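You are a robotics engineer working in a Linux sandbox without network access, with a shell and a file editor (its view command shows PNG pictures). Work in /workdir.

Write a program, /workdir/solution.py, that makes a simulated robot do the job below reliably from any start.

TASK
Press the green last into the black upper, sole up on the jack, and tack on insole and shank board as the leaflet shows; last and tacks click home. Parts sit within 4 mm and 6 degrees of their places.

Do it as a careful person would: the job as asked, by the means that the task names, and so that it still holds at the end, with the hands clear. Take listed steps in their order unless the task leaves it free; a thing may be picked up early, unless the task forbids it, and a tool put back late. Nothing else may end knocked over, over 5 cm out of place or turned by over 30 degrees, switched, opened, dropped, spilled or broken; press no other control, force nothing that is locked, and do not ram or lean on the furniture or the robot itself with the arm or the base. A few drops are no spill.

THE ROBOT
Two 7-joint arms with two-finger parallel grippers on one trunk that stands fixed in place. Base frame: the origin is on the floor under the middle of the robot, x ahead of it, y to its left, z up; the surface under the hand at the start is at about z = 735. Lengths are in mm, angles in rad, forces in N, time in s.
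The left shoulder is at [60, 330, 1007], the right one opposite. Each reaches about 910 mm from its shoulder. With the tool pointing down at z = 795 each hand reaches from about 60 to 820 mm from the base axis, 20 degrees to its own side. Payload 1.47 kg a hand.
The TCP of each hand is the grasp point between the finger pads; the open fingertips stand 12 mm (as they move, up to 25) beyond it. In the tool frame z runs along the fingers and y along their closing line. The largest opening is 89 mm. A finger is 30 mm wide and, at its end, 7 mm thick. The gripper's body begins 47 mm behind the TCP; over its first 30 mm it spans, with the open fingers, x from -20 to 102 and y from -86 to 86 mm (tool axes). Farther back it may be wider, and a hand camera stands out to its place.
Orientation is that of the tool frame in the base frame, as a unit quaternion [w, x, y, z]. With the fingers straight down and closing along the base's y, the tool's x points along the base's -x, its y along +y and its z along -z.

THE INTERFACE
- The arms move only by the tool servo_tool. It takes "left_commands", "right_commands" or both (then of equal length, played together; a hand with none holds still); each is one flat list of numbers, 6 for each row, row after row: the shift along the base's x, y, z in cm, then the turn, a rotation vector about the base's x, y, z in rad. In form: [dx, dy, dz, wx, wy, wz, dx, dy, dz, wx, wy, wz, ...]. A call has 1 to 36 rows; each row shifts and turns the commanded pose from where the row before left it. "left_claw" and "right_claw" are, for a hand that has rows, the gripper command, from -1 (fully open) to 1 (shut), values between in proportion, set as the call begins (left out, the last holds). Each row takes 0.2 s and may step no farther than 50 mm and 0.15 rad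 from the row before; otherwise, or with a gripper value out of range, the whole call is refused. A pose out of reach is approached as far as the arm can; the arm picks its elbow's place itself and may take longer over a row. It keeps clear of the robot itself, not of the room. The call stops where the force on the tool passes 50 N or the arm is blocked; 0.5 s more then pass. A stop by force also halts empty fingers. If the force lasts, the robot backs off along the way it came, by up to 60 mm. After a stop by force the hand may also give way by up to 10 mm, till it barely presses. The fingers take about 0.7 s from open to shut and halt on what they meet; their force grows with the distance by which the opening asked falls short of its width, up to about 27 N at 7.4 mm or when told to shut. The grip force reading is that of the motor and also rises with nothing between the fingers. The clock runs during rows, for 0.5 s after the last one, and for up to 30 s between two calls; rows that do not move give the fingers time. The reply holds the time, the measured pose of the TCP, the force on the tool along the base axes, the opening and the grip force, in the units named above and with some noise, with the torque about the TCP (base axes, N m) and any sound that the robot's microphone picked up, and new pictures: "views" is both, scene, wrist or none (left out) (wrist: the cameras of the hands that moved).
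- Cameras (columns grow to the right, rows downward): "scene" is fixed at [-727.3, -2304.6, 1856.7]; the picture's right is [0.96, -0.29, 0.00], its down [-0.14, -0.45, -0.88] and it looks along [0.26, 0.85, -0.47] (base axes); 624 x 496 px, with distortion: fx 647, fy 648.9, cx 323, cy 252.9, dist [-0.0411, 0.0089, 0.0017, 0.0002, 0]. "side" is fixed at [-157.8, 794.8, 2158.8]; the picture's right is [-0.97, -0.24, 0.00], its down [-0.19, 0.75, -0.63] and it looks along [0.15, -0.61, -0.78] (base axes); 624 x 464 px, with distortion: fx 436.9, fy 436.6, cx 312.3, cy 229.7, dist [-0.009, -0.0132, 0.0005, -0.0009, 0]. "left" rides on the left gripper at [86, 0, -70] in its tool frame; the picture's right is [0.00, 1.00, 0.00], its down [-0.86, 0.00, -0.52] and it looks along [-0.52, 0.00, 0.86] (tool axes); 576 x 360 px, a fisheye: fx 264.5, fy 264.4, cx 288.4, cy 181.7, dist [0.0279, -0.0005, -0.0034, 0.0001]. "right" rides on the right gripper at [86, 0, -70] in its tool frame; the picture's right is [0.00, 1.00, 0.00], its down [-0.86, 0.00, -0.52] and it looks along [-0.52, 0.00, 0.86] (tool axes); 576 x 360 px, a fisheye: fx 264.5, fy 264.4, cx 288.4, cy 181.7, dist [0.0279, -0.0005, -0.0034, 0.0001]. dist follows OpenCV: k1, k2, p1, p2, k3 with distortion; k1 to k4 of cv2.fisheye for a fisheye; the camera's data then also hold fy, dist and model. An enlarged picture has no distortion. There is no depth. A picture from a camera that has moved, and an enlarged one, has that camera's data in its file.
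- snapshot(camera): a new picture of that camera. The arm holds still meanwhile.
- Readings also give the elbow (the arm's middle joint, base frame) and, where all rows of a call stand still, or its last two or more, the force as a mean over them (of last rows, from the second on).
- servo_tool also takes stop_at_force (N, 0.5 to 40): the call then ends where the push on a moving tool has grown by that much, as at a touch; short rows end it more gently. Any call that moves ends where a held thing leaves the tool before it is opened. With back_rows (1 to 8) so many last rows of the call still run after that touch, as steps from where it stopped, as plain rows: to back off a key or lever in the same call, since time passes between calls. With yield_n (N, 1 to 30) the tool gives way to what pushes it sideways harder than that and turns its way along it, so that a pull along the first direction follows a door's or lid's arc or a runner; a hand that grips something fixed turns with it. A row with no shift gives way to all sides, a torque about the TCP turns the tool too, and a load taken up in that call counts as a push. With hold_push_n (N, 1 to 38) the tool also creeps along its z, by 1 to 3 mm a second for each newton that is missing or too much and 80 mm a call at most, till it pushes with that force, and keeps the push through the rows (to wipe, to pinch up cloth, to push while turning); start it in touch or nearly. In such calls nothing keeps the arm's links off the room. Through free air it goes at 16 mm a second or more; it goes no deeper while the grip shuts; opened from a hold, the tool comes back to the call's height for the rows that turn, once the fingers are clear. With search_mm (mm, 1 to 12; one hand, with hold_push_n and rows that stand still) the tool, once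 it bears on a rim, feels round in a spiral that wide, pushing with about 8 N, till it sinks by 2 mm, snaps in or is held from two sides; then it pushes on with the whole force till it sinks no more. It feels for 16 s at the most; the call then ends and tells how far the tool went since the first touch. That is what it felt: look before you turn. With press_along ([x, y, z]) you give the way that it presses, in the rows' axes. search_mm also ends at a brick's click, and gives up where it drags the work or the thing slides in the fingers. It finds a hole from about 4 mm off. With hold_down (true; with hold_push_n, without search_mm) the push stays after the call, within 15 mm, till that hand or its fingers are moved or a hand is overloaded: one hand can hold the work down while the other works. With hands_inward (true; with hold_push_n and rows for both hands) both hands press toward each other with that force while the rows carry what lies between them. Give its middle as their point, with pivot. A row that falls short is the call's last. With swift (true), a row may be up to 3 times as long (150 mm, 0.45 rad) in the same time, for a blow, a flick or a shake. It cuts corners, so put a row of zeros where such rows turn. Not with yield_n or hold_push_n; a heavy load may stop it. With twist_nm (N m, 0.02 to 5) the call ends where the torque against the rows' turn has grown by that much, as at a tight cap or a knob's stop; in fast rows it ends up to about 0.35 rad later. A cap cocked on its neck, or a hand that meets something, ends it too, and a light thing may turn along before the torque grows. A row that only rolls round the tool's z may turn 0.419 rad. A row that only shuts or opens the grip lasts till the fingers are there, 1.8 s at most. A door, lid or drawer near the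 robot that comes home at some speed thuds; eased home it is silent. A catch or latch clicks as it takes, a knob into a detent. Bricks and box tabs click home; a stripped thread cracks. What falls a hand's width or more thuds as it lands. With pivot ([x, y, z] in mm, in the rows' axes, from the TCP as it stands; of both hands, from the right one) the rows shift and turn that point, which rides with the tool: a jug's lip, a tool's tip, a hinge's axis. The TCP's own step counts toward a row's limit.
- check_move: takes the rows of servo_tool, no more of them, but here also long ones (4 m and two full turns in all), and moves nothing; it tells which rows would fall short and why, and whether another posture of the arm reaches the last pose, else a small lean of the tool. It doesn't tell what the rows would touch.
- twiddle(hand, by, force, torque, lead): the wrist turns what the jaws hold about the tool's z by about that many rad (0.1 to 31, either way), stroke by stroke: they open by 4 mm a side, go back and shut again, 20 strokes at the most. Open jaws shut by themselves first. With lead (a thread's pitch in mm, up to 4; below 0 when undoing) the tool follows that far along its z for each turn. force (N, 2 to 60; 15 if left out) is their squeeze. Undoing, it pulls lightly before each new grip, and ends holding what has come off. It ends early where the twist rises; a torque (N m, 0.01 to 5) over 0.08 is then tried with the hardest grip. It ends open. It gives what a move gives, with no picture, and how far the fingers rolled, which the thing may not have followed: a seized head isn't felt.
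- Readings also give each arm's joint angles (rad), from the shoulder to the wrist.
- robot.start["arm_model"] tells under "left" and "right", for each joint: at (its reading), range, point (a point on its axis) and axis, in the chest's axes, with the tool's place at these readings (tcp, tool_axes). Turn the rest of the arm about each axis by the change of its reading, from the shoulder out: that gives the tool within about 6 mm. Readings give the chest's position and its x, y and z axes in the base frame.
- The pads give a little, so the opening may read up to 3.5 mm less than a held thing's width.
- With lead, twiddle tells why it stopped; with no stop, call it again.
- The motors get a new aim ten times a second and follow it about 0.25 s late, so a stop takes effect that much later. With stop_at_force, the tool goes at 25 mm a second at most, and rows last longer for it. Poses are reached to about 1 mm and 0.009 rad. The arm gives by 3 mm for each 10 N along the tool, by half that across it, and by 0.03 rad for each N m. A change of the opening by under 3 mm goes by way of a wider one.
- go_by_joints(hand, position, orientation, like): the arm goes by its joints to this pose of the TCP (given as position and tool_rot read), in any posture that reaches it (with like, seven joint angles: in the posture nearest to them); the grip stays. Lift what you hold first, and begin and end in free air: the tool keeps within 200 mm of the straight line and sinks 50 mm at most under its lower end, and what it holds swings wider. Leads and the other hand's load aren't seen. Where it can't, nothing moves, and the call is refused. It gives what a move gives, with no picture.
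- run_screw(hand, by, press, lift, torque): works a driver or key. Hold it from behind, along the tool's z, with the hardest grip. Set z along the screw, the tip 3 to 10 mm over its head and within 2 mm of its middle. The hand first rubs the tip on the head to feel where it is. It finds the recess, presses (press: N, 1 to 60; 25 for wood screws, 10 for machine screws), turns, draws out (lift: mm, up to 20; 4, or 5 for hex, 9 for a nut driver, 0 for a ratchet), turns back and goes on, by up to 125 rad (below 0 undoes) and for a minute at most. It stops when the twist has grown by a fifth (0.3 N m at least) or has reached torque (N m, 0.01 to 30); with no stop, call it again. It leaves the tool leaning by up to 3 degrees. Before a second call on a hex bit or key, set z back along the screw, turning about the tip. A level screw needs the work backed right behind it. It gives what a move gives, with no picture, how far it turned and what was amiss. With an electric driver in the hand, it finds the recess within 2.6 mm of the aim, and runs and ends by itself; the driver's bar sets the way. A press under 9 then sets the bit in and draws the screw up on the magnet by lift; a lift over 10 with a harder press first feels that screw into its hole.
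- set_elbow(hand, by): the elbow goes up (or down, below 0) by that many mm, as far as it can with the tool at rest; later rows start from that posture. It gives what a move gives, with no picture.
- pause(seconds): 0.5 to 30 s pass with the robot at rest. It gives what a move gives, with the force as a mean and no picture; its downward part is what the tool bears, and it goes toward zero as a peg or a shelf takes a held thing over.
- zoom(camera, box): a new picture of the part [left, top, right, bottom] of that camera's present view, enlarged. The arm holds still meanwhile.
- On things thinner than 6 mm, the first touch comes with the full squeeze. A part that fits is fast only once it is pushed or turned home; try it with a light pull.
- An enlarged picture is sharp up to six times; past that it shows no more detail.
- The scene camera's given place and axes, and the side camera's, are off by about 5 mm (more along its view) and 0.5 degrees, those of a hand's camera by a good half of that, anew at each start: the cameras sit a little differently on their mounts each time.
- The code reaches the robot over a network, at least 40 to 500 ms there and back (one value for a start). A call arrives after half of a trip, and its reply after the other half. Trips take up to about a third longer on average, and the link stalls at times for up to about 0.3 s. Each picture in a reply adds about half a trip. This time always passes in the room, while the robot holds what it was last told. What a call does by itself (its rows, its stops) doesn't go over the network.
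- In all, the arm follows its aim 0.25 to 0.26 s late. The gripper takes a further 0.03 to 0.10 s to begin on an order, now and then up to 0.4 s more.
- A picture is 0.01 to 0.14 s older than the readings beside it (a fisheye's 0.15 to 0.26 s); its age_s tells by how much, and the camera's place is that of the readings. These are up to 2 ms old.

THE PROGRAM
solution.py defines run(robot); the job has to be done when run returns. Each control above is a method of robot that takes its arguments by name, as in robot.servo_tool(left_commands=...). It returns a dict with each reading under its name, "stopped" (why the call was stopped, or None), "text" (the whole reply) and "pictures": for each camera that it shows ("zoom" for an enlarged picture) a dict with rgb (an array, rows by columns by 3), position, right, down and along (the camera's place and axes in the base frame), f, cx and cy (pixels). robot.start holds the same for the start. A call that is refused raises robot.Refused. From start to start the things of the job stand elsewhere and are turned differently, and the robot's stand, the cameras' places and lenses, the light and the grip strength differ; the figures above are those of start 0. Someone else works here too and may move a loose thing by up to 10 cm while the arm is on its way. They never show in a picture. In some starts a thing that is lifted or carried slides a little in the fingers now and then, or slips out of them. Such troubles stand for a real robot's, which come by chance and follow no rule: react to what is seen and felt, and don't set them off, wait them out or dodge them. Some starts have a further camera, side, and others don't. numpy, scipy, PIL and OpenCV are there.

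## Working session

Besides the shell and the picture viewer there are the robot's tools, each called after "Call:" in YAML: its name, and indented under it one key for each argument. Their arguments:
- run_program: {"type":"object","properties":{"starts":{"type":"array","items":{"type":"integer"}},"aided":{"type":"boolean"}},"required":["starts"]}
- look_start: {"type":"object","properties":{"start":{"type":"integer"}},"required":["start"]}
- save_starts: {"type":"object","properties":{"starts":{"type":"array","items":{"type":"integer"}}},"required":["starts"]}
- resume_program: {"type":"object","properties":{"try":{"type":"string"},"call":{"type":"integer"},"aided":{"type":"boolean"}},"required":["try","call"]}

Start 0 reads:
time_s: 0.0
left_position: [343.1, 613.2, 1019.1]
left_tool_rot: [0.0, 0.0, 1.0, 0.0]
left_wrist_force: [-0.3, 0.0, -1.0]
left_torque: [0.01, 0.02, -0.01]
left_finger_gap: 89.0
left_grasp_force: 0.0
left_joint angles: [-0.941, -0.264, 0.14, 2.161, 0.038, 1.241, 2.323]
left_elbow: [51.0, 305.1, 1302.5]
right_position: [421.1, -192.1, 1016.8]
right_tool_rot: [0.0, 0.0, 1.0, 0.0]
right_wrist_force: [-0.3, 1.3, 0.3]
right_torque: [0.01, -0.01, 0.01]
right_finger_gap: 88.7
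right_grasp_force: 0.0
right_joint angles: [1.41, -0.517, -0.864, 2.192, -0.398, 1.323, -2.423]
right_elbow: [79.5, -446.8, 1275.4]
chest position: [0.1, 0.2, 1007.0]
chest axes: [[1.0, 0.0004, 0.0], [-0.0004, 1.0, 0.0], [0.0, 0.0, 1.0]]
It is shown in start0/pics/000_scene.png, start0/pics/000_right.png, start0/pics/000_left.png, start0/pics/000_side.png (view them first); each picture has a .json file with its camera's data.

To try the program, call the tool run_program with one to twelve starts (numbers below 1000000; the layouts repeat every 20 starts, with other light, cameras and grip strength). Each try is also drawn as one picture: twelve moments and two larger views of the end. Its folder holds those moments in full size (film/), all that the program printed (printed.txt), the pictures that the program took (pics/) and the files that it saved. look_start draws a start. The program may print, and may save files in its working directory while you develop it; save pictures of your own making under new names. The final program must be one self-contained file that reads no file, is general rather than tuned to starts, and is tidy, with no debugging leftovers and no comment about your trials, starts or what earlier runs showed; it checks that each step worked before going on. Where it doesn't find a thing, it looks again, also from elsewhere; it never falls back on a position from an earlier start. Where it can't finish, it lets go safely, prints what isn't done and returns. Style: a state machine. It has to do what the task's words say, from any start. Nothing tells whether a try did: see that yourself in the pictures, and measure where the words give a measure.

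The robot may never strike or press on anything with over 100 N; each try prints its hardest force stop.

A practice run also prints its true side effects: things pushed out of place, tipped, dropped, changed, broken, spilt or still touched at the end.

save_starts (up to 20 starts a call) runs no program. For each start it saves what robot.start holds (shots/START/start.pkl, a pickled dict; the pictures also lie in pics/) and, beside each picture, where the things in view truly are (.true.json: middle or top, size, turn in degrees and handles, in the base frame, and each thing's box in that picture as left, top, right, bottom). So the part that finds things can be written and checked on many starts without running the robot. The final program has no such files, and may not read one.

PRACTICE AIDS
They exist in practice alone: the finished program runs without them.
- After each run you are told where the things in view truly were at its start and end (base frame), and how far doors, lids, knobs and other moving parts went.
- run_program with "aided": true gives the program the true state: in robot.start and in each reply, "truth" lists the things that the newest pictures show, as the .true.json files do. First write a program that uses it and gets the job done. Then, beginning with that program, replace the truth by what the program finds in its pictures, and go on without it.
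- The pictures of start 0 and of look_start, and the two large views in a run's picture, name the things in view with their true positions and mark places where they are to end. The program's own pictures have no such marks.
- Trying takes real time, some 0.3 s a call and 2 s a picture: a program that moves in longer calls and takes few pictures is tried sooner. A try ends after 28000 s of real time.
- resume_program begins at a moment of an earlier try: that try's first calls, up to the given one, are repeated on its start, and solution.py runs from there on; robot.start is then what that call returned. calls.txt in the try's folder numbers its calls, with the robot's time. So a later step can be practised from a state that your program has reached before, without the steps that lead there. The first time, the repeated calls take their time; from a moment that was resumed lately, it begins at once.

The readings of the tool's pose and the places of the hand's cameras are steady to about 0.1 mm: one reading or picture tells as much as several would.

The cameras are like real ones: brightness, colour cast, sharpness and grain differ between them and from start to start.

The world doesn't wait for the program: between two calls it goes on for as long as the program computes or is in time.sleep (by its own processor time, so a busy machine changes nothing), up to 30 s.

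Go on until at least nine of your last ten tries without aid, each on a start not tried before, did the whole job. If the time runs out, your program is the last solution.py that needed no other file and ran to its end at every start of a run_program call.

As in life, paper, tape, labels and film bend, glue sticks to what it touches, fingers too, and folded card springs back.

```bash
cd /workdir; ls -laR . | head -50; for f in start0/pics/*.json; do echo $f; cat $f; echo; done; nproc; free -g; python3 -c "import cv2, numpy, scipy; print(cv2.__version__, numpy.__version__, scipy.__version__)"; python3 --version
```

```text
.:
total 16
drwxr-xr-x  4 agent agent 4096 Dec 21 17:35 .
drwxr-xr-x 22 root  root  4096 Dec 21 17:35 ..
drwxr-xr-x  2 agent agent 4096 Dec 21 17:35 pics
drwxr-xr-x  3 agent agent 4096 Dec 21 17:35 start0

./pics:
total 8
drwxr-xr-x 2 agent agent 4096 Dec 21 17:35 .
drwxr-xr-x 4 agent agent 4096 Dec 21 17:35 ..

./start0:
total 12
drwxr-xr-x 3 agent agent 4096 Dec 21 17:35 .
drwxr-xr-x 4 agent agent 4096 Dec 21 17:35 ..
drwxr-xr-x 2 agent agent 4096 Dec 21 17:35 pics

./start0/pics:
total 1380
drwxr-xr-x 2 agent agent   4096 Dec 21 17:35 .
drwxr-xr-x 3 agent agent   4096 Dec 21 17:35 ..
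-rw-r--r-- 1 agent agent    272 Jan  1  1970 000_left.json
-rw-r--r-- 1 agent agent 258045 Jan  1  1970 000_left.png
-rw-r--r-- 1 agent agent    269 Jan  1  1970 000_right.json
-rw-r--r-- 1 agent agent 292198 Jan  1  1970 000_right.png
-rw-r--r-- 1 agent agent    277 Jan  1  1970 000_scene.json
-rw-r--r-- 1 agent agent 410144 Jan  1  1970 000_scene.png
-rw-r--r-- 1 agent agent    274 Jan  1  1970 000_side.json
-rw-r--r-- 1 agent agent 419235 Jan  1  1970 000_side.png
start0/pics/000_left.json
{"position": [256.4, 613.3, 1089.2], "right": [0.0005, 1.0, -0.0005], "down": [0.8558, -0.0001, 0.5173], "along": [0.5173, -0.0007, -0.8558], "f": 264.5, "cx": 288.4, "cy": 181.7, "fy": 264.4, "dist": [0.0279, -0.0005, -0.0034, 0.0001], "model": "fisheye", "age_s": 0.183}
start0/pics/000_right.json
{"position": [334.9, -192.1, 1084.9], "right": [0.0, 1.0, -0.0005], "down": [0.8558, 0.0003, 0.5173], "along": [0.5173, -0.0003, -0.8558], "f": 264.5, "cx": 288.4, "cy": 181.7, "fy": 264.4, "dist": [0.0279, -0.0005, -0.0034, 0.0001], "model": "fisheye", "age_s": 0.202}
start0/pics/000_scene.json
{"position": [-727.3, -2304.6, 1856.7], "right": [0.9574, -0.2889, 0.0], "down": [-0.1354, -0.4487, -0.8834], "along": [0.2552, 0.8457, -0.4687], "f": 647.0, "cx": 323.0, "cy": 252.9, "fy": 648.9, "dist": [-0.0411, 0.0089, 0.0017, 0.0002, 0], "model": "radial", "age_s": 0.083}
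start0/pics/000_side.json
{"position": [-157.8, 794.8, 2158.8], "right": [-0.971, -0.239, 0.0], "down": [-0.1853, 0.7526, -0.6319], "along": [0.1511, -0.6136, -0.775], "f": 436.9, "cx": 312.3, "cy": 229.7, "fy": 436.6, "dist": [-0.009, -0.0132, 0.0005, -0.0009, 0], "model": "radial", "age_s": 0.107}
2
               total        used        free      shared  buff/cache   available
Mem:               3           0           3           0           0           3
Swap:              0           0           0
4.12.0 2.3.5 1.16.1
Python 3.13.15
```

View /workdir/start0/pics/000_scene.png

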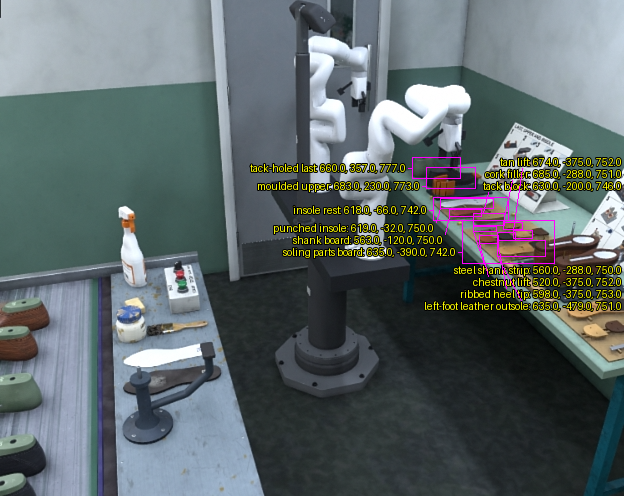

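View /workdir/start0/pics/000_right.png

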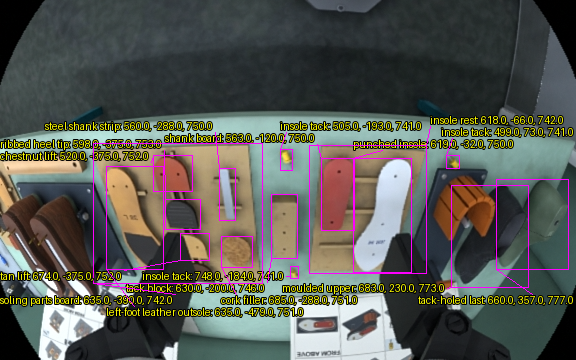

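View /workdir/start0/pics/000_left.png

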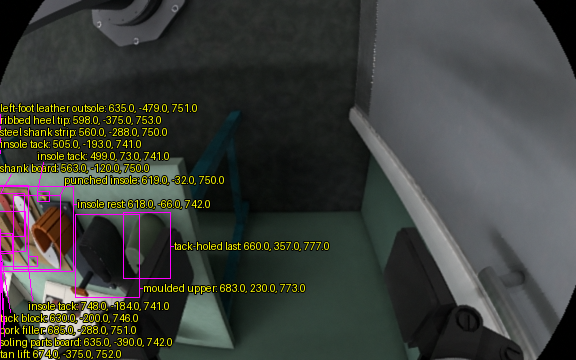

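View /workdir/start0/pics/000_side.png

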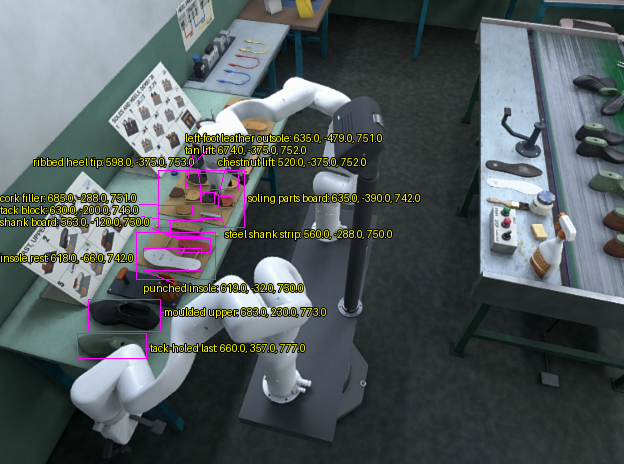

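Call:
save_starts:
  starts: [0,1,2,3,4,5,6,7,8,9,10,11,12,13,14,15,16,17,18,19]

```text
shots/0: start.pkl, pics/000_scene.true.json, pics/000_right.true.json, pics/000_left.true.json, pics/000_side.true.json
shots/1: start.pkl, pics/000_scene.true.json, pics/000_right.true.json, pics/000_left.true.json, pics/000_side.true.json
shots/2: start.pkl, pics/000_scene.true.json, pics/000_right.true.json, pics/000_left.true.json, pics/000_side.true.json
shots/3: start.pkl, pics/000_scene.true.json, pics/000_right.true.json, pics/000_left.true.json, pics/000_side.true.json
shots/4: start.pkl, pics/000_scene.true.json, pics/000_right.true.json, pics/000_left.true.json, pics/000_side.true.json
shots/5: start.pkl, pics/000_scene.true.json, pics/000_right.true.json, pics/000_left.true.json, pics/000_side.true.json
shots/6: start.pkl, pics/000_scene.true.json, pics/000_right.true.json, pics/000_left.true.json, pics/000_side.true.json
shots/7: start.pkl, pics/000_scene.true.json, pics/000_right.true.json, pics/000_left.true.json, pics/000_side.true.json
shots/8: start.pkl, pics/000_scene.true.json, pics/000_right.true.json, pics/000_left.true.json, pics/000_side.true.json
shots/9: start.pkl, pics/000_scene.true.json, pics/000_right.true.json, pics/000_left.true.json, pics/000_side.true.json
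shots/10: start.pkl, pics/000_scene.true.json, pics/000_right.true.json, pics/000_left.true.json, pics/000_side.true.json
shots/11: start.pkl, pics/000_scene.true.json, pics/000_right.true.json, pics/000_left.true.json, pics/000_side.true.json
shots/12: start.pkl, pics/000_scene.true.json, pics/000_right.true.json, pics/000_left.true.json, pics/000_side.true.json
shots/13: start.pkl, pics/000_scene.true.json, pics/000_right.true.json, pics/000_left.true.json, pics/000_side.true.json
shots/14: start.pkl, pics/000_scene.true.json, pics/000_right.true.json, pics/000_left.true.json, pics/000_side.true.json
shots/15: start.pkl, pics/000_scene.true.json, pics/000_right.true.json, pics/000_left.true.json, pics/000_side.true.json
shots/16: start.pkl, pics/000_scene.true.json, pics/000_right.true.json, pics/000_left.true.json, pics/000_side.true.json
shots/17: start.pkl, pics/000_scene.true.json, pics/000_right.true.json, pics/000_left.true.json, pics/000_side.true.json
shots/18: start.pkl, pics/000_scene.true.json, pics/000_right.true.json, pics/000_left.true.json, pics/000_side.true.json
shots/19: start.pkl, pics/000_scene.true.json, pics/000_right.true.json, pics/000_left.true.json, pics/000_side.true.json
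```

Call:
look_start:
  start: 1

```text
time_s: 0.0
left_position: [442.5, 135.4, 1058.0]
left_tool_rot: [0.0, 0.0, 1.0, 0.0]
left_wrist_force: [-0.3, 0.6, 0.5]
left_torque: [-0.01, -0.01, 0.0]
left_finger_gap: 88.8
left_grasp_force: 0.2
left_joint angles: [1.162, -0.215, -0.621, 1.962, -0.127, 1.356, -2.562]
left_elbow: [80.8, 358.2, 1303.3]
right_position: [353.1, -169.1, 1096.1]
right_tool_rot: [0.0, 0.0, 1.0, 0.0]
right_wrist_force: [-0.8, 0.3, 0.0]
right_torque: [0.02, -0.06, 0.03]
right_finger_gap: 88.7
right_grasp_force: 0.0
right_joint angles: [1.103, -0.546, -0.433, 2.121, -0.22, 1.527, -2.405]
right_elbow: [27.4, -439.9, 1280.5]
chest position: [0.1, 0.0, 1006.7]
chest axes: [[1.0, 0.0, 0.0], [0.0, 1.0, 0.0], [0.0, 0.0, 1.0]]
pictures: runs/002_start1/pics/000_scene.png, runs/002_start1/pics/000_right.png, runs/002_start1/pics/000_left.png, runs/002_start1/pics/000_side.png
```

```bash
cd /workdir; ls shots/0 shots/0/pics; cat shots/0/pics/000_right.true.json | python3 -m json.tool --compact; python3 -c "
import pickle
d=pickle.load(open('shots/0/start.pkl','rb'))
for k,v in d.items():
    if k=='pictures':
        for c,p in v.items(): print(c,{a:(b if a!='rgb' else b.shape) for a,b in p.items()})
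    else: print(k,':',v)
"
```

```text
shots/0:
pics
start.pkl

shots/0/pics:
000_left.json
000_left.png
000_left.true.json
000_right.json
000_right.png
000_right.true.json
000_scene.json
000_scene.png
000_scene.true.json
000_side.json
000_side.png
000_side.true.json
{"time_s":0.0,"things":[{"name":"moulded upper","centre":[683.0,230.0,773.0],"size":[267.0,99.0,76.0],"yaw":2.0,"tilt":180,"foot_top_z":[735.0,811.0],"box":[451,185,528,287]},{"name":"punched insole","centre":[619.0,-32.0,750.0],"size":[248.0,81.0,3.0],"yaw":-1.0,"tilt":0,"foot_top_z":[749.0,752.0],"box":[353,158,411,272]},{"name":"shank board","centre":[563.0,-120.0,750.0],"size":[135.0,47.0,3.0],"yaw":-1.0,"tilt":0,"foot_top_z":[749.0,752.0],"box":[321,158,354,230]},{"name":"tack-holed last","centre":[660.0,357.0,777.0],"size":[252.0,85.0,85.0],"yaw":0.0,"tilt":180,"foot_top_z":[735.0,820.0],"box":[496,179,568,269]},{"name":"insole tack","centre":[499.0,73.0,741.0],"size":[12.0,12.0,33.0],"yaw":143.0,"tilt":90,"foot_top_z":[734.0,748.0],"box":[446,155,459,168]},{"name":"insole tack","centre":[505.0,-193.0,741.0],"size":[12.0,12.0,33.0],"yaw":-67.0,"tilt":90,"foot_top_z":[735.0,747.0],"box":[280,149,292,170]},{"name":"insole tack","centre":[748.0,-184.0,741.0],"size":[12.0,12.0,33.0],"yaw":106.0,"tilt":90,"foot_top_z":[735.0,747.0],"box":[290,266,298,278]},{"name":"steel shank strip","centre":[560.0,-288.0,750.0],"size":[94.0,14.0,3.0],"yaw":0.0,"tilt":0,"foot_top_z":[749.0,752.0],"box":[219,168,235,220]},{"name":"chestnut lift","centre":[520.0,-375.0,752.0],"size":[58.0,57.0,6.0],"yaw":0.0,"tilt":0,"foot_top_z":[749.0,755.0],"box":[153,155,192,191]},{"name":"tack block","centre":[630.0,-200.0,746.0],"size":[40.0,124.0,22.0],"yaw":-90.0,"tilt":0,"foot_top_z":[735.0,757.0],"box":[271,194,297,258]},{"name":"insole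 rest","centre":[618.0,-66.0,742.0],"size":[165.0,270.0,14.0],"yaw":-91.0,"tilt":0,"foot_top_z":[735.0,749.0],"box":[309,145,426,273]},{"name":"ribbed heel tip","centre":[598.0,-375.0,753.0],"size":[55.0,58.0,8.0],"yaw":-90.0,"tilt":0,"foot_top_z":[749.0,757.0],"box":[165,199,200,229]},{"name":"cork filler","centre":[685.0,-288.0,751.0],"size":[80.0,54.0,3.0],"yaw":0.0,"tilt":0,"foot_top_z":[749.0,752.0],"box":[221,236,252,267]},{"name":"soling parts board","centre":[635.0,-390.0,742.0],"size":[280.0,310.0,14.0],"yaw":-90.0,"tilt":0,"foot_top_z":[735.0,749.0],"box":[93,143,262,283]},{"name":"tan lift","centre":[674.0,-375.0,752.0],"size":[60.0,59.0,6.0],"yaw":0.0,"tilt":0,"foot_top_z":[749.0,755.0],"box":[180,233,209,260]},{"name":"left-foot leather outsole","centre":[635.0,-479.0,751.0],"size":[254.0,87.0,5.0],"yaw":0.0,"tilt":0,"foot_top_z":[749.0,754.0],"box":[106,166,163,269]}]}
stopped : None
text : time_s: 0.0
left_position: [343.1, 613.2, 1019.1]
left_tool_rot: [0.0, 0.0, 1.0, 0.0]
left_wrist_force: [-0.3, 0.0, -1.0]
left_torque: [0.01, 0.02, -0.01]
left_finger_gap: 89.0
left_grasp_force: 0.0
left_joint angles: [-0.941, -0.264, 0.14, 2.161, 0.038, 1.241, 2.323]
left_elbow: [51.0, 305.1, 1302.5]
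right_position: [421.1, -192.1, 1016.8]
right_tool_rot: [0.0, 0.0, 1.0, 0.0]
right_wrist_force: [-0.3, 1.3, 0.3]
right_torque: [0.01, -0.01, 0.01]
right_finger_gap: 88.7
right_grasp_force: 0.0
right_joint angles: [1.41, -0.517, -0.864, 2.192, -0.398, 1.323, -2.423]
right_elbow: [79.5, -446.8, 1275.4]
chest position: [0.1, 0.2, 1007.0]
chest axes: [[1.0, 0.0004, 0.0], [-0.0004, 1.0, 0.0], [0.0, 0.0, 1.0]]
time_s : 0.0
left_position : [343.1, 613.2, 1019.1]
left_tool_rot : [0.0, 0.0, 1.0, 0.0]
left_wrist_force : [-0.3, 0.0, -1.0]
left_torque : [0.01, 0.02, -0.01]
left_finger_gap : 89.0
left_grasp_force : 0.0
left_joint angles : [-0.941, -0.264, 0.14, 2.161, 0.038, 1.241, 2.323]
left_elbow : [51.0, 305.1, 1302.5]
right_position : [421.1, -192.1, 1016.8]
right_tool_rot : [0.0, 0.0, 1.0, 0.0]
right_wrist_force : [-0.3, 1.3, 0.3]
right_torque : [0.01, -0.01, 0.01]
right_finger_gap : 88.7
right_grasp_force : 0.0
right_joint angles : [1.41, -0.517, -0.864, 2.192, -0.398, 1.323, -2.423]
right_elbow : [79.5, -446.8, 1275.4]
chest position : [0.1, 0.2, 1007.0]
chest axes : [[1.0, 0.0004, 0.0], [-0.0004, 1.0, 0.0], [0.0, 0.0, 1.0]]
scene {'position': array([ -727.3, -2304.6,  1856.7]), 'right': array([ 0.9574, -0.2889,  0.    ]), 'down': array([-0.1354, -0.4487, -0.8834]), 'along': array([ 0.2552,  0.8457, -0.4687]), 'f': 647.0, 'cx': 323.0, 'cy': 252.9, 'fy': 648.9, 'dist': array([-0.0411,  0.0089,  0.0017,  0.0002,  0.    ]), 'model': 'radial', 'age_s': 0.083, 'rgb': (496, 624, 3)}
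right {'position': array([ 334.9, -192.1, 1084.9]), 'right': array([ 0.e+00,  1.e+00, -5.e-04]), 'down': array([8.558e-01, 3.000e-04, 5.173e-01]), 'along': array([ 5.173e-01, -3.000e-04, -8.558e-01]), 'f': 264.5, 'cx': 288.4, 'cy': 181.7, 'fy': 264.4, 'dist': array([ 0.0279, -0.0005, -0.0034,  0.0001]), 'model': 'fisheye', 'age_s': 0.202, 'rgb': (360, 576, 3)}
left {'position': array([ 256.4,  613.3, 1089.2]), 'right': array([ 5.e-04,  1.e+00, -5.e-04]), 'down': array([ 8.558e-01, -1.000e-04,  5.173e-01]), 'along': array([ 5.173e-01, -7.000e-04, -8.558e-01]), 'f': 264.5, 'cx': 288.4, 'cy': 181.7, 'fy': 264.4, 'dist': array([ 0.0279, -0.0005, -0.0034,  0.0001]), 'model': 'fisheye', 'age_s': 0.183, 'rgb': (360, 576, 3)}
side {'position': array([-157.8,  794.8, 2158.8]), 'right': array([-0.971, -0.239,  0.   ]), 'down': array([-0.1853,  0.7526, -0.6319]), 'along': array([ 0.1511, -0.6136, -0.775 ]), 'f': 436.9, 'cx': 312.3, 'cy': 229.7, 'fy': 436.6, 'dist': array([-0.009 , -0.0132,  0.0005, -0.0009,  0.    ]), 'model': 'radial', 'age_s': 0.107, 'rgb': (464, 624, 3)}
arm_model : {'left': {'at': [-0.94091, -0.26285, 0.13963, 2.16124, 0.03822, 1.2411, 2.32321], 'range': [[-3.05433, 3.05433], [-2.02458, 2.05949], [-3.05433, 3.05433], [-0.05236, 3.15905], [-3.05433, 3.05433], [-1.65806, 3.10669], [-3.05433, 3.05433]], 'point': [[60.0, 330.0, 0.0], [60.0, 330.0, 0.0], [15.2, 268.5, 282.9], [50.6, 304.7, 296.4], [291.4, 557.6, 258.8], [291.4, 557.6, 258.8], [343.3, 613.1, 161.8]], 'axis': [[0.0, 0.0, -1.0], [-0.8081, 0.589, 0.0], [0.1531, 0.21, -0.9656], [-0.721, 0.6919, 0.0362], [-0.6466, -0.6907, 0.3239], [-0.73, 0.6834, 0.0], [0.0001, 0.0, 1.0]], 'slides': [False, False, False, False, False, False, False], 'tcp': [343.3, 613.1, 12.0], 'tool_axes': [[-1.0, 0.0, 0.0001], [0.0, 1.0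, 0.0], [-0.0001, 0.0, -1.0]]}, 'right': {'at': [1.41058, -0.51714, -0.86376, 2.19283, -0.39846, 1.32261, -2.42252], 'range': [[-3.05433, 3.05433], [-2.02458, 2.05949], [-3.05433, 3.05433], [-0.05236, 3.15905], [-3.05433, 3.05433], [-1.65806, 3.10669], [-3.05433, 3.05433]], 'point': [[60.0, -330.0, 0.0], [60.0, -330.0, 0.0], [36.9, -473.0, 254.7], [81.0, -450.1, 271.6], [363.8, -242.3, 256.7], [363.8, -242.3, 256.7], [420.9, -192.3, 159.7]], 'axis': [[0.0, 0.0, 1.0], [-0.9872, 0.1595, 0.0], [-0.0788, -0.488, 0.8693], [-0.5358, 0.756, 0.3759], [0.7291, 0.6388, -0.2455], [-0.659, 0.7521, -0.0002], [0.0003, -0.0001, -1.0]], 'slides': [False, False, False, False, False, False, False], 'tcp': [421.0, -192.3, 9.9], 'tool_axes': [[-1.0, -0.0005, -0.0003], [-0.0005, 1.0, -0.0001], [0.0003, -0.0001, -1.0]]}}
```

View /workdir/runs/002_start1/pics/000_left.png

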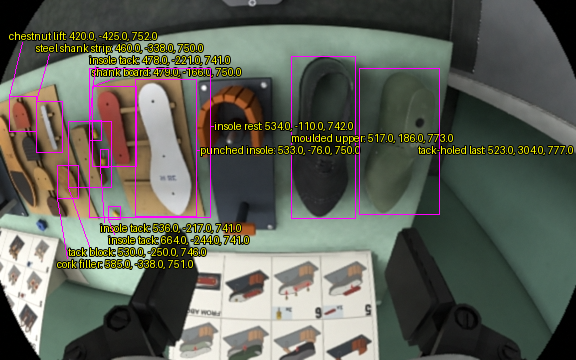

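View /workdir/runs/002_start1/pics/000_scene.png

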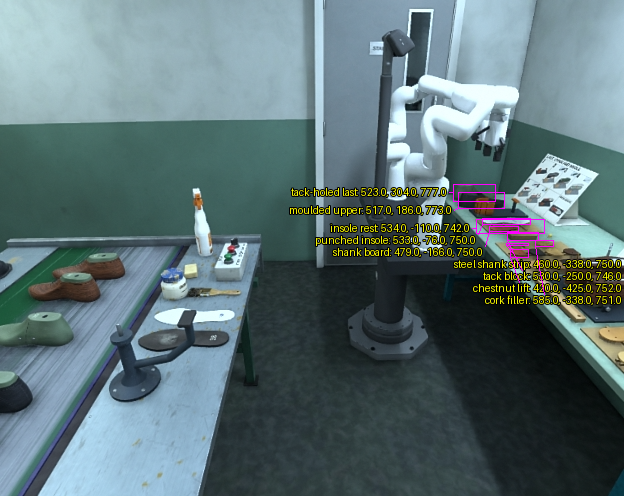

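```bash
cd /workdir; cat > tab.py <<'E'
import json,glob,pickle
for s in range(20):
    th={}
    for f in sorted(glob.glob(f'shots/{s}/pics/*.true.json')):
        for t in json.load(open(f))['things']:
            th[(t['name'],tuple(t['centre']))]=t
    d=pickle.load(open(f'shots/{s}/start.pkl','rb'))
    print('== start',s,d['left_position'],d['right_position'],d['left_tool_rot'],d['right_tool_rot'],list(d['pictures']))
    for (n,c),t in sorted(th.items()):
        if n in('moulded upper','tack-holed last','insole tack','punched insole','shank board','tack block','insole rest') or n not in ('steel shank strip','chestnut lift','ribbed heel tip','cork filler','soling parts board','tan lift','left-foot leather outsole'):
            print('   ',n,c,t['size'],t['yaw'],t['tilt'],t['foot_top_z'],{k:v for k,v in t.items() if k not in('name','centre','size','yaw','tilt','foot_top_z','box')})
E
python3 tab.py
```

```text
== start 0 [343.1, 613.2, 1019.1] [421.1, -192.1, 1016.8] [0.0, 0.0, 1.0, 0.0] [0.0, 0.0, 1.0, 0.0] ['scene', 'right', 'left', 'side']
    insole rest (618.0, -66.0, 742.0) [165.0, 270.0, 14.0] -91.0 0 [735.0, 749.0] {}
    insole tack (499.0, 73.0, 741.0) [12.0, 12.0, 33.0] 143.0 90 [734.0, 748.0] {}
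    insole tack (505.0, -193.0, 741.0) [12.0, 12.0, 33.0] -67.0 90 [735.0, 747.0] {}
    insole tack (748.0, -184.0, 741.0) [12.0, 12.0, 33.0] 106.0 90 [735.0, 747.0] {}
    moulded upper (683.0, 230.0, 773.0) [267.0, 99.0, 76.0] 2.0 180 [735.0, 811.0] {}
    punched insole (619.0, -32.0, 750.0) [248.0, 81.0, 3.0] -1.0 0 [749.0, 752.0] {}
    shank board (563.0, -120.0, 750.0) [135.0, 47.0, 3.0] -1.0 0 [749.0, 752.0] {}
    tack block (630.0, -200.0, 746.0) [40.0, 124.0, 22.0] -90.0 0 [735.0, 757.0] {}
    tack-holed last (660.0, 357.0, 777.0) [252.0, 85.0, 85.0] 0.0 180 [735.0, 820.0] {}
== start 1 [442.5, 135.4, 1058.0] [353.1, -169.1, 1096.1] [0.0, 0.0, 1.0, 0.0] [0.0, 0.0, 1.0, 0.0] ['scene', 'right', 'left', 'side']
    insole rest (534.0, -110.0, 742.0) [165.0, 270.0, 14.0] -90.0 0 [735.0, 749.0] {}
    insole tack (478.0, -221.0, 741.0) [12.0, 12.0, 33.0] 97.0 90 [733.0, 749.0] {}
    insole tack (536.0, -217.0, 741.0) [12.0, 12.0, 33.0] 73.0 90 [735.0, 747.0] {}
    insole tack (664.0, -244.0, 741.0) [12.0, 12.0, 33.0] 124.0 90 [735.0, 747.0] {}
    moulded upper (517.0, 186.0, 773.0) [267.0, 99.0, 76.0] -1.0 180 [735.0, 811.0] {}
    punched insole (533.0, -76.0, 750.0) [248.0, 81.0, 3.0] 0.0 0 [749.0, 752.0] {}
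    shank board (479.0, -166.0, 750.0) [135.0, 47.0, 3.0] 0.0 0 [749.0, 752.0] {}
    tack block (530.0, -250.0, 746.0) [40.0, 124.0, 22.0] -90.0 0 [735.0, 757.0] {}
    tack-holed last (523.0, 304.0, 777.0) [252.0, 85.0, 85.0] 0.0 180 [735.0, 820.0] {}
== start 2 [344.2, 186.8, 1113.6] [439.6, -145.1, 1061.9] [0.0, 0.0, 1.0, 0.0] [0.0, 0.0, 1.0, 0.0] ['scene', 'right', 'left', 'side']
    dark lift (502.0, -325.0, 752.0) [57.0, 55.0, 6.0] 0.0 0 [749.0, 755.0] {}
    insole rest (400.0, -15.0, 742.0) [165.0, 270.0, 14.0] -90.0 0 [735.0, 749.0] {}
    insole tack (282.0, -153.0, 741.0) [12.0, 12.0, 33.0] 97.0 90 [734.0, 748.0] {}
    insole tack (369.0, -120.0, 741.0) [12.0, 12.0, 33.0] 126.0 90 [735.0, 747.0] {}
    insole tack (530.0, -155.0, 741.0) [12.0, 12.0, 33.0] 175.0 90 [735.0, 747.0] {}
    moulded upper (373.0, 288.0, 773.0) [267.0, 99.0, 76.0] 1.0 180 [735.0, 811.0] {}
    punched insole (400.0, 20.0, 750.0) [248.0, 81.0, 3.0] 0.0 0 [749.0, 752.0] {}
    shank board (345.0, -70.0, 750.0) [135.0, 47.0, 3.0] 0.0 0 [749.0, 752.0] {}
    tack block (380.0, -150.0, 746.0) [40.0, 124.0, 22.0] -90.0 0 [735.0, 757.0] {}
    tack-holed last (454.0, 409.0, 777.0) [252.0, 85.0, 85.0] 2.0 180 [735.0, 820.0] {}
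== start 3 [389.4, 42.3, 1060.0] [404.8, -286.0, 1099.5] [0.0, -0.001, 1.0, 0.0] [0.0, 0.0, 1.0, 0.0] ['scene', 'right', 'left', 'side']
    insole rest (509.0, -158.0, 742.0) [165.0, 270.0, 14.0] -88.0 0 [735.0, 749.0] {}
    insole tack (423.0, -282.0, 741.0) [12.0, 12.0, 33.0] 35.0 90 [735.0, 747.0] {}
    insole tack (613.0, -308.0, 741.0) [12.0, 12.0, 33.0] 162.0 90 [735.0, 747.0] {}
    insole tack (657.0, -289.0, 741.0) [12.0, 12.0, 33.0] 63.0 90 [735.0, 747.0] {}
    moulded upper (555.0, 139.0, 773.0) [267.0, 99.0, 76.0] -1.0 180 [735.0, 811.0] {}
    punched insole (508.0, -123.0, 750.0) [248.0, 81.0, 3.0] 2.0 0 [749.0, 752.0] {}
    shank board (456.0, -215.0, 750.0) [135.0, 47.0, 3.0] 2.0 0 [749.0, 752.0] {}
    tack block (530.0, -300.0, 746.0) [40.0, 124.0, 22.0] -90.0 0 [735.0, 757.0] {}
    tack-holed last (547.0, 260.0, 777.0) [252.0, 85.0, 85.0] -1.0 180 [735.0, 820.0] {}
== start 4 [375.0, 112.7, 1076.3] [410.7, -341.0, 1085.7] [0.0, 0.0, 1.0, 0.0] [0.0, 0.0, 1.0, 0.0] ['scene', 'right', 'left', 'side']
    dark lift (502.0, -425.0, 752.0) [57.0, 55.0, 6.0] 0.0 0 [749.0, 755.0] {}
    insole tack (299.0, -220.0, 741.0) [12.0, 12.0, 33.0] -85.0 90 [735.0, 747.0] {}
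    insole tack (316.0, -264.0, 757.0) [12.0, 12.0, 33.0] 90.0 0 [740.0, 773.0] {}
    insole tack (489.0, -234.0, 741.0) [12.0, 12.0, 33.0] -122.0 90 [735.0, 747.0] {}
    moulded upper (376.0, 196.0, 773.0) [267.0, 99.0, 76.0] 1.0 180 [735.0, 811.0] {}
    punched insole (412.0, -74.0, 750.0) [248.0, 81.0, 3.0] 0.0 0 [749.0, 752.0] {}
    shank board (357.0, -164.0, 750.0) [135.0, 47.0, 3.0] 0.0 0 [749.0, 752.0] {}
    tack block (356.0, -264.0, 746.0) [40.0, 124.0, 22.0] -90.0 0 [735.0, 757.0] {}
    tack-holed last (393.0, 319.0, 777.0) [252.0, 85.0, 85.0] -6.0 180 [735.0, 820.0] {}
== start 5 [425.6, 297.2, 1036.3] [382.0, -86.7, 1093.8] [0.0, 0.0, 1.0, 0.0] [0.0, 0.0, 1.0, 0.0] ['scene', 'right', 'left', 'side']
    insole rest (500.0, -15.0, 742.0) [165.0, 270.0, 14.0] -90.0 0 [735.0, 749.0] {}
    insole tack (331.0, 73.0, 741.0) [12.0, 12.0, 33.0] -45.0 90 [735.0, 747.0] {}
    insole tack (460.0, -149.0, 757.0) [12.0, 12.0, 33.0] 92.0 0 [740.0, 773.0] {}
    insole tack (557.0, 91.0, 745.0) [12.0, 12.0, 33.0] -40.0 105 [735.0, 756.0] {}
    lasting leaflet (797.0, 163.0, 868.0) [420.0, 193.0, 265.0] -96.0 0 [735.0, 1000.0] {}
    moulded upper (498.0, 289.0, 773.0) [267.0, 99.0, 76.0] 4.0 180 [735.0, 811.0] {}
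    punched insole (500.0, 20.0, 750.0) [248.0, 81.0, 3.0] 0.0 0 [749.0, 752.0] {}
    shank board (445.0, -70.0, 750.0) [135.0, 47.0, 3.0] 0.0 0 [749.0, 752.0] {}
    tack block (460.0, -149.0, 746.0) [40.0, 124.0, 22.0] -88.0 0 [735.0, 757.0] {}
    tack-holed last (451.0, 416.0, 777.0) [252.0, 85.0, 85.0] -2.0 180 [735.0, 820.0] {}
== start 6 [403.1, 227.5, 1030.7] [375.3, -110.8, 1068.7] [0.001, 0.0, 1.0, 0.0] [0.0, 0.0, 1.0, -0.001] ['scene', 'right', 'left', 'side']
    dark lift (502.0, -375.0, 752.0) [57.0, 55.0, 6.0] 0.0 0 [749.0, 755.0] {}
    insole rest (400.0, -65.0, 742.0) [165.0, 270.0, 14.0] -90.0 0 [735.0, 749.0] {}
    insole tack (257.0, -195.0, 741.0) [12.0, 12.0, 33.0] -49.0 90 [735.0, 747.0] {}
    insole tack (380.0, -200.0, 757.0) [12.0, 12.0, 33.0] 90.0 0 [740.0, 773.0] {}
    insole tack (426.0, 47.0, 747.0) [12.0, 12.0, 33.0] 10.0 115 [734.0, 760.0] {}
    lasting leaflet (720.0, 25.0, 868.0) [420.0, 193.0, 265.0] -92.0 0 [735.0, 1000.0] {}
    moulded upper (403.0, 249.0, 773.0) [267.0, 99.0, 76.0] 2.0 180 [735.0, 811.0] {}
    punched insole (400.0, -30.0, 750.0) [248.0, 81.0, 3.0] 0.0 0 [749.0, 752.0] {}
    shank board (345.0, -120.0, 750.0) [135.0, 47.0, 3.0] 0.0 0 [749.0, 752.0] {}
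    tack block (380.0, -200.0, 746.0) [40.0, 124.0, 22.0] -90.0 0 [735.0, 757.0] {}
    tack-holed last (458.0, 370.0, 777.0) [252.0, 85.0, 85.0] -2.0 180 [735.0, 820.0] {}
== start 7 [439.3, 233.7, 1013.5] [440.5, -142.0, 1061.5] [0.0, 0.0, 1.0, 0.0] [0.0, 0.0, 1.0, 0.0] ['scene', 'right', 'left', 'side']
    dark lift (552.0, -275.0, 752.0) [57.0, 55.0, 6.0] 0.0 0 [749.0, 755.0] {}
    insole rest (488.0, 37.0, 742.0) [165.0, 270.0, 14.0] -90.0 0 [735.0, 749.0] {}
    insole tack (335.0, -92.0, 741.0) [12.0, 12.0, 33.0] -134.0 90 [735.0, 747.0] {}
    insole tack (425.0, -130.0, 741.0) [12.0, 12.0, 33.0] -76.0 90 [735.0, 747.0] {}
    insole tack (607.0, -112.0, 741.0) [12.0, 12.0, 33.0] -146.0 90 [735.0, 747.0] {}
    moulded upper (477.0, 331.0, 773.0) [267.0, 99.0, 76.0] 2.0 180 [735.0, 811.0] {}
    punched insole (488.0, 71.0, 750.0) [248.0, 81.0, 3.0] 0.0 0 [749.0, 752.0] {}
    shank board (433.0, -18.0, 750.0) [135.0, 47.0, 3.0] 0.0 0 [749.0, 752.0] {}
    tack block (430.0, -100.0, 746.0) [40.0, 124.0, 22.0] -90.0 0 [735.0, 757.0] {}
    tack-holed last (423.0, 459.0, 777.0) [252.0, 85.0, 85.0] 3.0 180 [735.0, 820.0] {}
== start 8 [442.1, 286.5, 1043.4] [386.4, -63.2, 1052.4] [0.0, -0.001, 1.0, 0.0] [0.0, 0.0, 1.0, 0.0] ['scene', 'right', 'left', 'side']
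    dark lift (502.0, -275.0, 752.0) [57.0, 55.0, 6.0] 0.0 0 [749.0, 755.0] {}
    insole rest (417.0, 22.0, 742.0) [165.0, 270.0, 14.0] -89.0 0 [735.0, 749.0] {}
    insole tack (245.0, -25.0, 741.0) [12.0, 12.0, 33.0] 165.0 90 [735.0, 747.0] {}
    insole tack (407.0, -104.0, 757.0) [12.0, 12.0, 33.0] 92.0 0 [740.0, 773.0] {}
    insole tack (594.0, -104.0, 741.0) [12.0, 12.0, 33.0] -119.0 90 [735.0, 747.0] {}
    lasting leaflet (676.0, 151.0, 868.0) [420.0, 193.0, 265.0] -87.0 0 [735.0, 1000.0] {}
    moulded upper (355.0, 344.0, 773.0) [267.0, 99.0, 76.0] 1.0 180 [735.0, 811.0] {}
    punched insole (417.0, 56.0, 750.0) [248.0, 81.0, 3.0] 1.0 0 [749.0, 752.0] {}
    shank board (364.0, -35.0, 750.0) [135.0, 47.0, 3.0] 1.0 0 [749.0, 752.0] {}
    tack block (407.0, -104.0, 746.0) [40.0, 124.0, 22.0] -88.0 0 [735.0, 757.0] {}
    tack-holed last (389.0, 461.0, 777.0) [252.0, 85.0, 85.0] -2.0 180 [735.0, 820.0] {}
== start 9 [405.8, 222.5, 1042.2] [443.5, -132.5, 1037.0] [0.0, 0.0, 1.0, 0.0] [0.0, 0.0, 1.0, 0.0] ['scene', 'right', 'left', 'side']
    dark lift (552.0, -325.0, 752.0) [57.0, 55.0, 6.0] 0.0 0 [749.0, 755.0] {}
    insole rest (445.0, -7.0, 742.0) [165.0, 270.0, 14.0] -89.0 0 [735.0, 749.0] {}
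    insole tack (341.0, -136.0, 741.0) [12.0, 12.0, 33.0] 151.0 90 [734.0, 748.0] {}
    insole tack (412.0, -158.0, 757.0) [12.0, 12.0, 33.0] 86.0 0 [740.0, 773.0] {}
    insole tack (612.0, -143.0, 741.0) [12.0, 12.0, 33.0] -141.0 90 [735.0, 747.0] {}
    moulded upper (419.0, 286.0, 773.0) [267.0, 99.0, 76.0] 5.0 180 [735.0, 811.0] {}
    punched insole (444.0, 27.0, 750.0) [248.0, 81.0, 3.0] 1.0 0 [749.0, 752.0] {}
    shank board (390.0, -63.0, 750.0) [135.0, 47.0, 3.0] 1.0 0 [749.0, 752.0] {}
    tack block (412.0, -158.0, 746.0) [40.0, 124.0, 22.0] -94.0 0 [735.0, 757.0] {}
    tack-holed last (439.0, 411.0, 777.0) [252.0, 85.0, 85.0] -2.0 180 [735.0, 820.0] {}
== start 10 [419.4, 195.6, 1061.2] [369.6, -129.6, 1085.4] [0.0, 0.0, 1.0, 0.0] [0.0, 0.0, 1.0, 0.0] ['scene', 'right', 'left', 'side']
    insole rest (450.0, -65.0, 742.0) [165.0, 270.0, 14.0] -90.0 0 [735.0, 749.0] {}
    insole tack (296.0, 135.0, 741.0) [12.0, 12.0, 33.0] -169.0 90 [735.0, 747.0] {}
    insole tack (317.0, -192.0, 741.0) [12.0, 12.0, 33.0] -42.0 90 [735.0, 747.0] {}
    insole tack (634.0, -109.0, 741.0) [12.0, 12.0, 33.0] 73.0 90 [735.0, 747.0] {}
    lasting leaflet (762.0, 174.0, 868.0) [420.0, 193.0, 265.0] -95.0 0 [735.0, 1000.0] {}
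    moulded upper (408.0, 244.0, 773.0) [267.0, 99.0, 76.0] -2.0 180 [735.0, 811.0] {}
    punched insole (450.0, -30.0, 750.0) [248.0, 81.0, 3.0] 0.0 0 [749.0, 752.0] {}
    shank board (395.0, -120.0, 750.0) [135.0, 47.0, 3.0] 0.0 0 [749.0, 752.0] {}
    tack block (430.0, -200.0, 746.0) [40.0, 124.0, 22.0] -90.0 0 [735.0, 757.0] {}
    tack-holed last (455.0, 375.0, 777.0) [252.0, 85.0, 85.0] -2.0 180 [735.0, 820.0] {}
== start 11 [385.3, 70.1, 1089.7] [425.0, -305.5, 1056.6] [0.0, 0.0, 1.0, 0.0] [0.0, 0.0, 1.0, 0.0] ['scene', 'right', 'left', 'side']
    dark lift (652.0, -475.0, 752.0) [57.0, 55.0, 6.0] 0.0 0 [749.0, 755.0] {}
    insole rest (539.0, -160.0, 742.0) [165.0, 270.0, 14.0] -92.0 0 [735.0, 749.0] {}
    insole tack (433.0, -294.0, 741.0) [12.0, 12.0, 33.0] 95.0 90 [735.0, 747.0] {}
    insole tack (625.0, -276.0, 741.0) [12.0, 12.0, 33.0] -166.0 90 [733.0, 749.0] {}
    insole tack (654.0, -283.0, 741.0) [12.0, 12.0, 33.0] 52.0 90 [735.0, 747.0] {}
    moulded upper (543.0, 143.0, 773.0) [267.0, 99.0, 76.0] -2.0 180 [735.0, 811.0] {}
    punched insole (540.0, -125.0, 750.0) [248.0, 81.0, 3.0] -2.0 0 [749.0, 752.0] {}
    shank board (482.0, -213.0, 750.0) [135.0, 47.0, 3.0] -2.0 0 [749.0, 752.0] {}
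    tack block (530.0, -300.0, 746.0) [40.0, 124.0, 22.0] -90.0 0 [735.0, 757.0] {}
    tack-holed last (531.0, 267.0, 777.0) [252.0, 85.0, 85.0] -4.0 180 [735.0, 820.0] {}
== start 12 [439.8, 144.6, 1056.0] [416.2, -334.7, 1022.6] [0.0, 0.0, 1.0, 0.0] [0.0, 0.0, 1.0, 0.0] ['scene', 'right', 'left', 'side']
    dark lift (502.0, -425.0, 752.0) [57.0, 55.0, 6.0] 0.0 0 [749.0, 755.0] {}
    insole tack (236.0, -183.0, 741.0) [12.0, 12.0, 33.0] -135.0 90 [735.0, 747.0] {}
    insole tack (254.0, -250.0, 741.0) [12.0, 12.0, 33.0] 10.0 90 [735.0, 747.0] {}
    insole tack (500.0, -252.0, 741.0) [12.0, 12.0, 33.0] -166.0 90 [735.0, 747.0] {}
    moulded upper (421.0, 197.0, 773.0) [267.0, 99.0, 76.0] 0.0 180 [735.0, 811.0] {}
    punched insole (421.0, -92.0, 750.0) [248.0, 81.0, 3.0] 0.0 0 [749.0, 752.0] {}
    shank board (366.0, -182.0, 750.0) [135.0, 47.0, 3.0] 0.0 0 [749.0, 752.0] {}
    tack block (380.0, -250.0, 746.0) [40.0, 124.0, 22.0] -90.0 0 [735.0, 757.0] {}
    tack-holed last (356.0, 317.0, 777.0) [252.0, 85.0, 85.0] -4.0 180 [735.0, 820.0] {}
== start 13 [399.7, 233.3, 1093.8] [448.7, -113.1, 1037.6] [0.0, -0.001, 1.0, 0.0] [0.0, 0.0, 1.0, 0.0] ['scene', 'right', 'left', 'side']
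    dark lift (502.0, -325.0, 752.0) [57.0, 55.0, 6.0] 0.0 0 [749.0, 755.0] {}
    insole rest (412.0, -13.0, 742.0) [165.0, 270.0, 14.0] -86.0 0 [735.0, 749.0] {}
    insole tack (229.0, -108.0, 741.0) [12.0, 12.0, 33.0] 99.0 90 [735.0, 747.0] {}
    insole tack (379.0, -142.0, 757.0) [12.0, 12.0, 33.0] 91.0 0 [740.0, 773.0] {}
    insole tack (598.0, -73.0, 741.0) [12.0, 12.0, 33.0] -168.0 90 [735.0, 747.0] {}
    lasting leaflet (679.0, 214.0, 868.0) [420.0, 193.0, 265.0] -86.0 0 [735.0, 1000.0] {}
    moulded upper (413.0, 282.0, 773.0) [267.0, 99.0, 76.0] 1.0 180 [735.0, 811.0] {}
    punched insole (409.0, 21.0, 750.0) [248.0, 81.0, 3.0] 4.0 0 [749.0, 752.0] {}
    shank board (361.0, -72.0, 750.0) [135.0, 47.0, 3.0] 4.0 0 [749.0, 752.0] {}
    tack block (379.0, -142.0, 746.0) [40.0, 124.0, 22.0] -89.0 0 [735.0, 757.0] {}
    tack-holed last (358.0, 407.0, 777.0) [252.0, 85.0, 85.0] -2.0 180 [735.0, 820.0] {}
== start 14 [461.9, 28.8, 1043.5] [425.4, -279.5, 1071.2] [0.0, 0.0, 1.0, 0.0] [0.0, 0.0, 1.0, 0.0] ['scene', 'right', 'left', 'side']
    insole rest (407.0, -150.0, 742.0) [165.0, 270.0, 14.0] -90.0 0 [735.0, 749.0] {}
    insole tack (352.0, -287.0, 741.0) [12.0, 12.0, 33.0] 23.0 90 [735.0, 747.0] {}
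    insole tack (441.0, -302.0, 757.0) [12.0, 12.0, 33.0] 96.0 0 [740.0, 773.0] {}
    insole tack (602.0, -183.0, 741.0) [12.0, 12.0, 33.0] -35.0 90 [735.0, 747.0] {}
    lasting leaflet (749.0, 85.0, 868.0) [420.0, 193.0, 265.0] -93.0 0 [735.0, 1000.0] {}
    moulded upper (444.0, 141.0, 773.0) [267.0, 99.0, 76.0] 2.0 180 [735.0, 811.0] {}
    punched insole (407.0, -115.0, 750.0) [248.0, 81.0, 3.0] 0.0 0 [749.0, 752.0] {}
    shank board (352.0, -204.0, 750.0) [135.0, 47.0, 3.0] 0.0 0 [749.0, 752.0] {}
    tack block (441.0, -302.0, 746.0) [40.0, 124.0, 22.0] -84.0 0 [735.0, 757.0] {}
    tack-holed last (486.0, 262.0, 777.0) [252.0, 85.0, 85.0] 1.0 180 [735.0, 820.0] {}
== start 15 [446.3, 123.0, 1058.2] [448.6, -246.3, 1006.3] [0.0, 0.0, 1.0, 0.0] [0.0, 0.0, 1.0, 0.0] ['scene', 'right', 'left', 'side']
    dark lift (552.0, -425.0, 752.0) [57.0, 55.0, 6.0] 0.0 0 [749.0, 755.0] {}
    insole rest (450.0, -115.0, 742.0) [165.0, 270.0, 14.0] -90.0 0 [735.0, 749.0] {}
    insole tack (312.0, 15.0, 747.0) [12.0, 12.0, 33.0] -101.0 116 [734.0, 761.0] {}
    insole tack (318.0, -227.0, 741.0) [12.0, 12.0, 33.0] 94.0 90 [735.0, 747.0] {}
    insole tack (634.0, -212.0, 741.0) [12.0, 12.0, 33.0] 85.0 90 [735.0, 747.0] {}
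    moulded upper (523.0, 190.0, 773.0) [267.0, 99.0, 76.0] 4.0 180 [735.0, 811.0] {}
    punched insole (450.0, -80.0, 750.0) [248.0, 81.0, 3.0] 0.0 0 [749.0, 752.0] {}
    shank board (395.0, -170.0, 750.0) [135.0, 47.0, 3.0] 0.0 0 [749.0, 752.0] {}
    tack block (430.0, -250.0, 746.0) [40.0, 124.0, 22.0] -90.0 0 [735.0, 757.0] {}
    tack-holed last (454.0, 316.0, 777.0) [252.0, 85.0, 85.0] -2.0 180 [735.0, 820.0] {}
== start 16 [448.9, 112.8, 1026.6] [348.9, -177.6, 1109.0] [0.0, 0.0, 1.0, 0.0] [0.0, 0.0, 1.0, 0.0] ['scene', 'right', 'left', 'side']
    insole rest (393.0, -60.0, 742.0) [165.0, 270.0, 14.0] -90.0 0 [735.0, 749.0] {}
    insole tack (337.0, -187.0, 741.0) [12.0, 12.0, 33.0] 91.0 90 [734.0, 748.0] {}
    insole tack (385.0, -213.0, 757.0) [12.0, 12.0, 33.0] 91.0 0 [740.0, 773.0] {}
    insole tack (514.0, -200.0, 741.0) [12.0, 12.0, 33.0] -70.0 90 [735.0, 747.0] {}
    lasting leaflet (680.0, 23.0, 868.0) [420.0, 193.0, 265.0] -92.0 0 [735.0, 1000.0] {}
    moulded upper (424.0, 250.0, 773.0) [267.0, 99.0, 76.0] 1.0 180 [735.0, 811.0] {}
    punched insole (393.0, -25.0, 750.0) [248.0, 81.0, 3.0] 0.0 0 [749.0, 752.0] {}
    shank board (339.0, -115.0, 750.0) [135.0, 47.0, 3.0] 0.0 0 [749.0, 752.0] {}
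    tack block (385.0, -213.0, 746.0) [40.0, 124.0, 22.0] -89.0 0 [735.0, 757.0] {}
    tack-holed last (386.0, 362.0, 777.0) [252.0, 85.0, 85.0] 1.0 180 [735.0, 820.0] {}
== start 17 [418.8, 331.4, 1027.0] [386.0, -66.7, 1072.5] [0.0, -0.001, 1.0, 0.0] [0.0, 0.0, 1.0, 0.0] ['scene', 'right', 'left', 'side']
    dark lift (502.0, -275.0, 752.0) [57.0, 55.0, 6.0] 0.0 0 [749.0, 755.0] {}
    insole rest (421.0, 26.0, 742.0) [165.0, 270.0, 14.0] -90.0 0 [735.0, 749.0] {}
    insole tack (241.0, -77.0, 741.0) [12.0, 12.0, 33.0] 65.0 90 [735.0, 747.0] {}
    insole tack (375.0, -93.0, 757.0) [12.0, 12.0, 33.0] 90.0 0 [740.0, 773.0] {}
    insole tack (481.0, -103.0, 741.0) [12.0, 12.0, 33.0] -162.0 90 [735.0, 747.0] {}
    lasting leaflet (697.0, 243.0, 868.0) [420.0, 193.0, 265.0] -98.0 0 [735.0, 1000.0] {}
    moulded upper (347.0, 342.0, 773.0) [267.0, 99.0, 76.0] 0.0 180 [735.0, 811.0] {}
    punched insole (421.0, 61.0, 750.0) [248.0, 81.0, 3.0] 0.0 0 [749.0, 752.0] {}
    shank board (367.0, -29.0, 750.0) [135.0, 47.0, 3.0] 0.0 0 [749.0, 752.0] {}
    tack block (375.0, -93.0, 746.0) [40.0, 124.0, 22.0] -90.0 0 [735.0, 757.0] {}
    tack-holed last (380.0, 472.0, 777.0) [252.0, 85.0, 85.0] 0.0 180 [735.0, 820.0] {}
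== start 18 [373.6, 117.0, 1085.2] [421.7, -279.6, 1026.6] [0.0, 0.0, 1.0, 0.0] [0.0, 0.0, 1.0, 0.0] ['scene', 'right', 'left', 'side']
    dark lift (652.0, -425.0, 752.0) [57.0, 55.0, 6.0] 0.0 0 [749.0, 755.0] {}
    insole rest (558.0, -98.0, 742.0) [165.0, 270.0, 14.0] -90.0 0 [735.0, 749.0] {}
    insole tack (415.0, -255.0, 741.0) [12.0, 12.0, 33.0] 150.0 90 [735.0, 747.0] {}
    insole tack (591.0, -283.0, 741.0) [12.0, 12.0, 33.0] 136.0 90 [733.0, 749.0] {}
    insole tack (648.0, -216.0, 741.0) [12.0, 12.0, 33.0] 128.0 90 [735.0, 747.0] {}
    moulded upper (554.0, 188.0, 773.0) [267.0, 99.0, 76.0] -1.0 180 [735.0, 811.0] {}
    punched insole (558.0, -63.0, 750.0) [248.0, 81.0, 3.0] 0.0 0 [749.0, 752.0] {}
    shank board (503.0, -153.0, 750.0) [135.0, 47.0, 3.0] 0.0 0 [749.0, 752.0] {}
    tack block (531.0, -253.0, 746.0) [40.0, 124.0, 22.0] -90.0 0 [735.0, 757.0] {}
    tack-holed last (573.0, 313.0, 777.0) [252.0, 85.0, 85.0] 1.0 180 [735.0, 820.0] {}
== start 19 [390.8, 248.3, 1055.3] [378.2, -102.0, 1099.5] [0.0, -0.001, 1.0, 0.0] [0.0, 0.0, 1.0, 0.0] ['scene', 'right', 'left', 'side']
    insole rest (400.0, -65.0, 742.0) [165.0, 270.0, 14.0] -90.0 0 [735.0, 749.0] {}
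    insole tack (284.0, 57.0, 753.0) [12.0, 12.0, 33.0] 158.0 90 [745.0, 761.0] {}
    insole tack (342.0, -229.0, 741.0) [12.0, 12.0, 33.0] 4.0 90 [733.0, 749.0] {}
    insole tack (597.0, -130.0, 741.0) [12.0, 12.0, 33.0] -102.0 90 [735.0, 747.0] {}
    lasting leaflet (690.0, 148.0, 868.0) [420.0, 193.0, 265.0] -79.0 0 [735.0, 1000.0] {}
    moulded upper (404.0, 241.0, 773.0) [267.0, 99.0, 76.0] 3.0 180 [735.0, 811.0] {}
    punched insole (400.0, -30.0, 750.0) [248.0, 81.0, 3.0] 0.0 0 [749.0, 752.0] {}
    shank board (345.0, -120.0, 750.0) [135.0, 47.0, 3.0] 0.0 0 [749.0, 752.0] {}
    tack block (343.0, -192.0, 746.0) [40.0, 124.0, 22.0] -89.0 0 [735.0, 757.0] {}
    tack-holed last (364.0, 371.0, 777.0) [252.0, 85.0, 85.0] -4.0 180 [735.0, 820.0] {}
```

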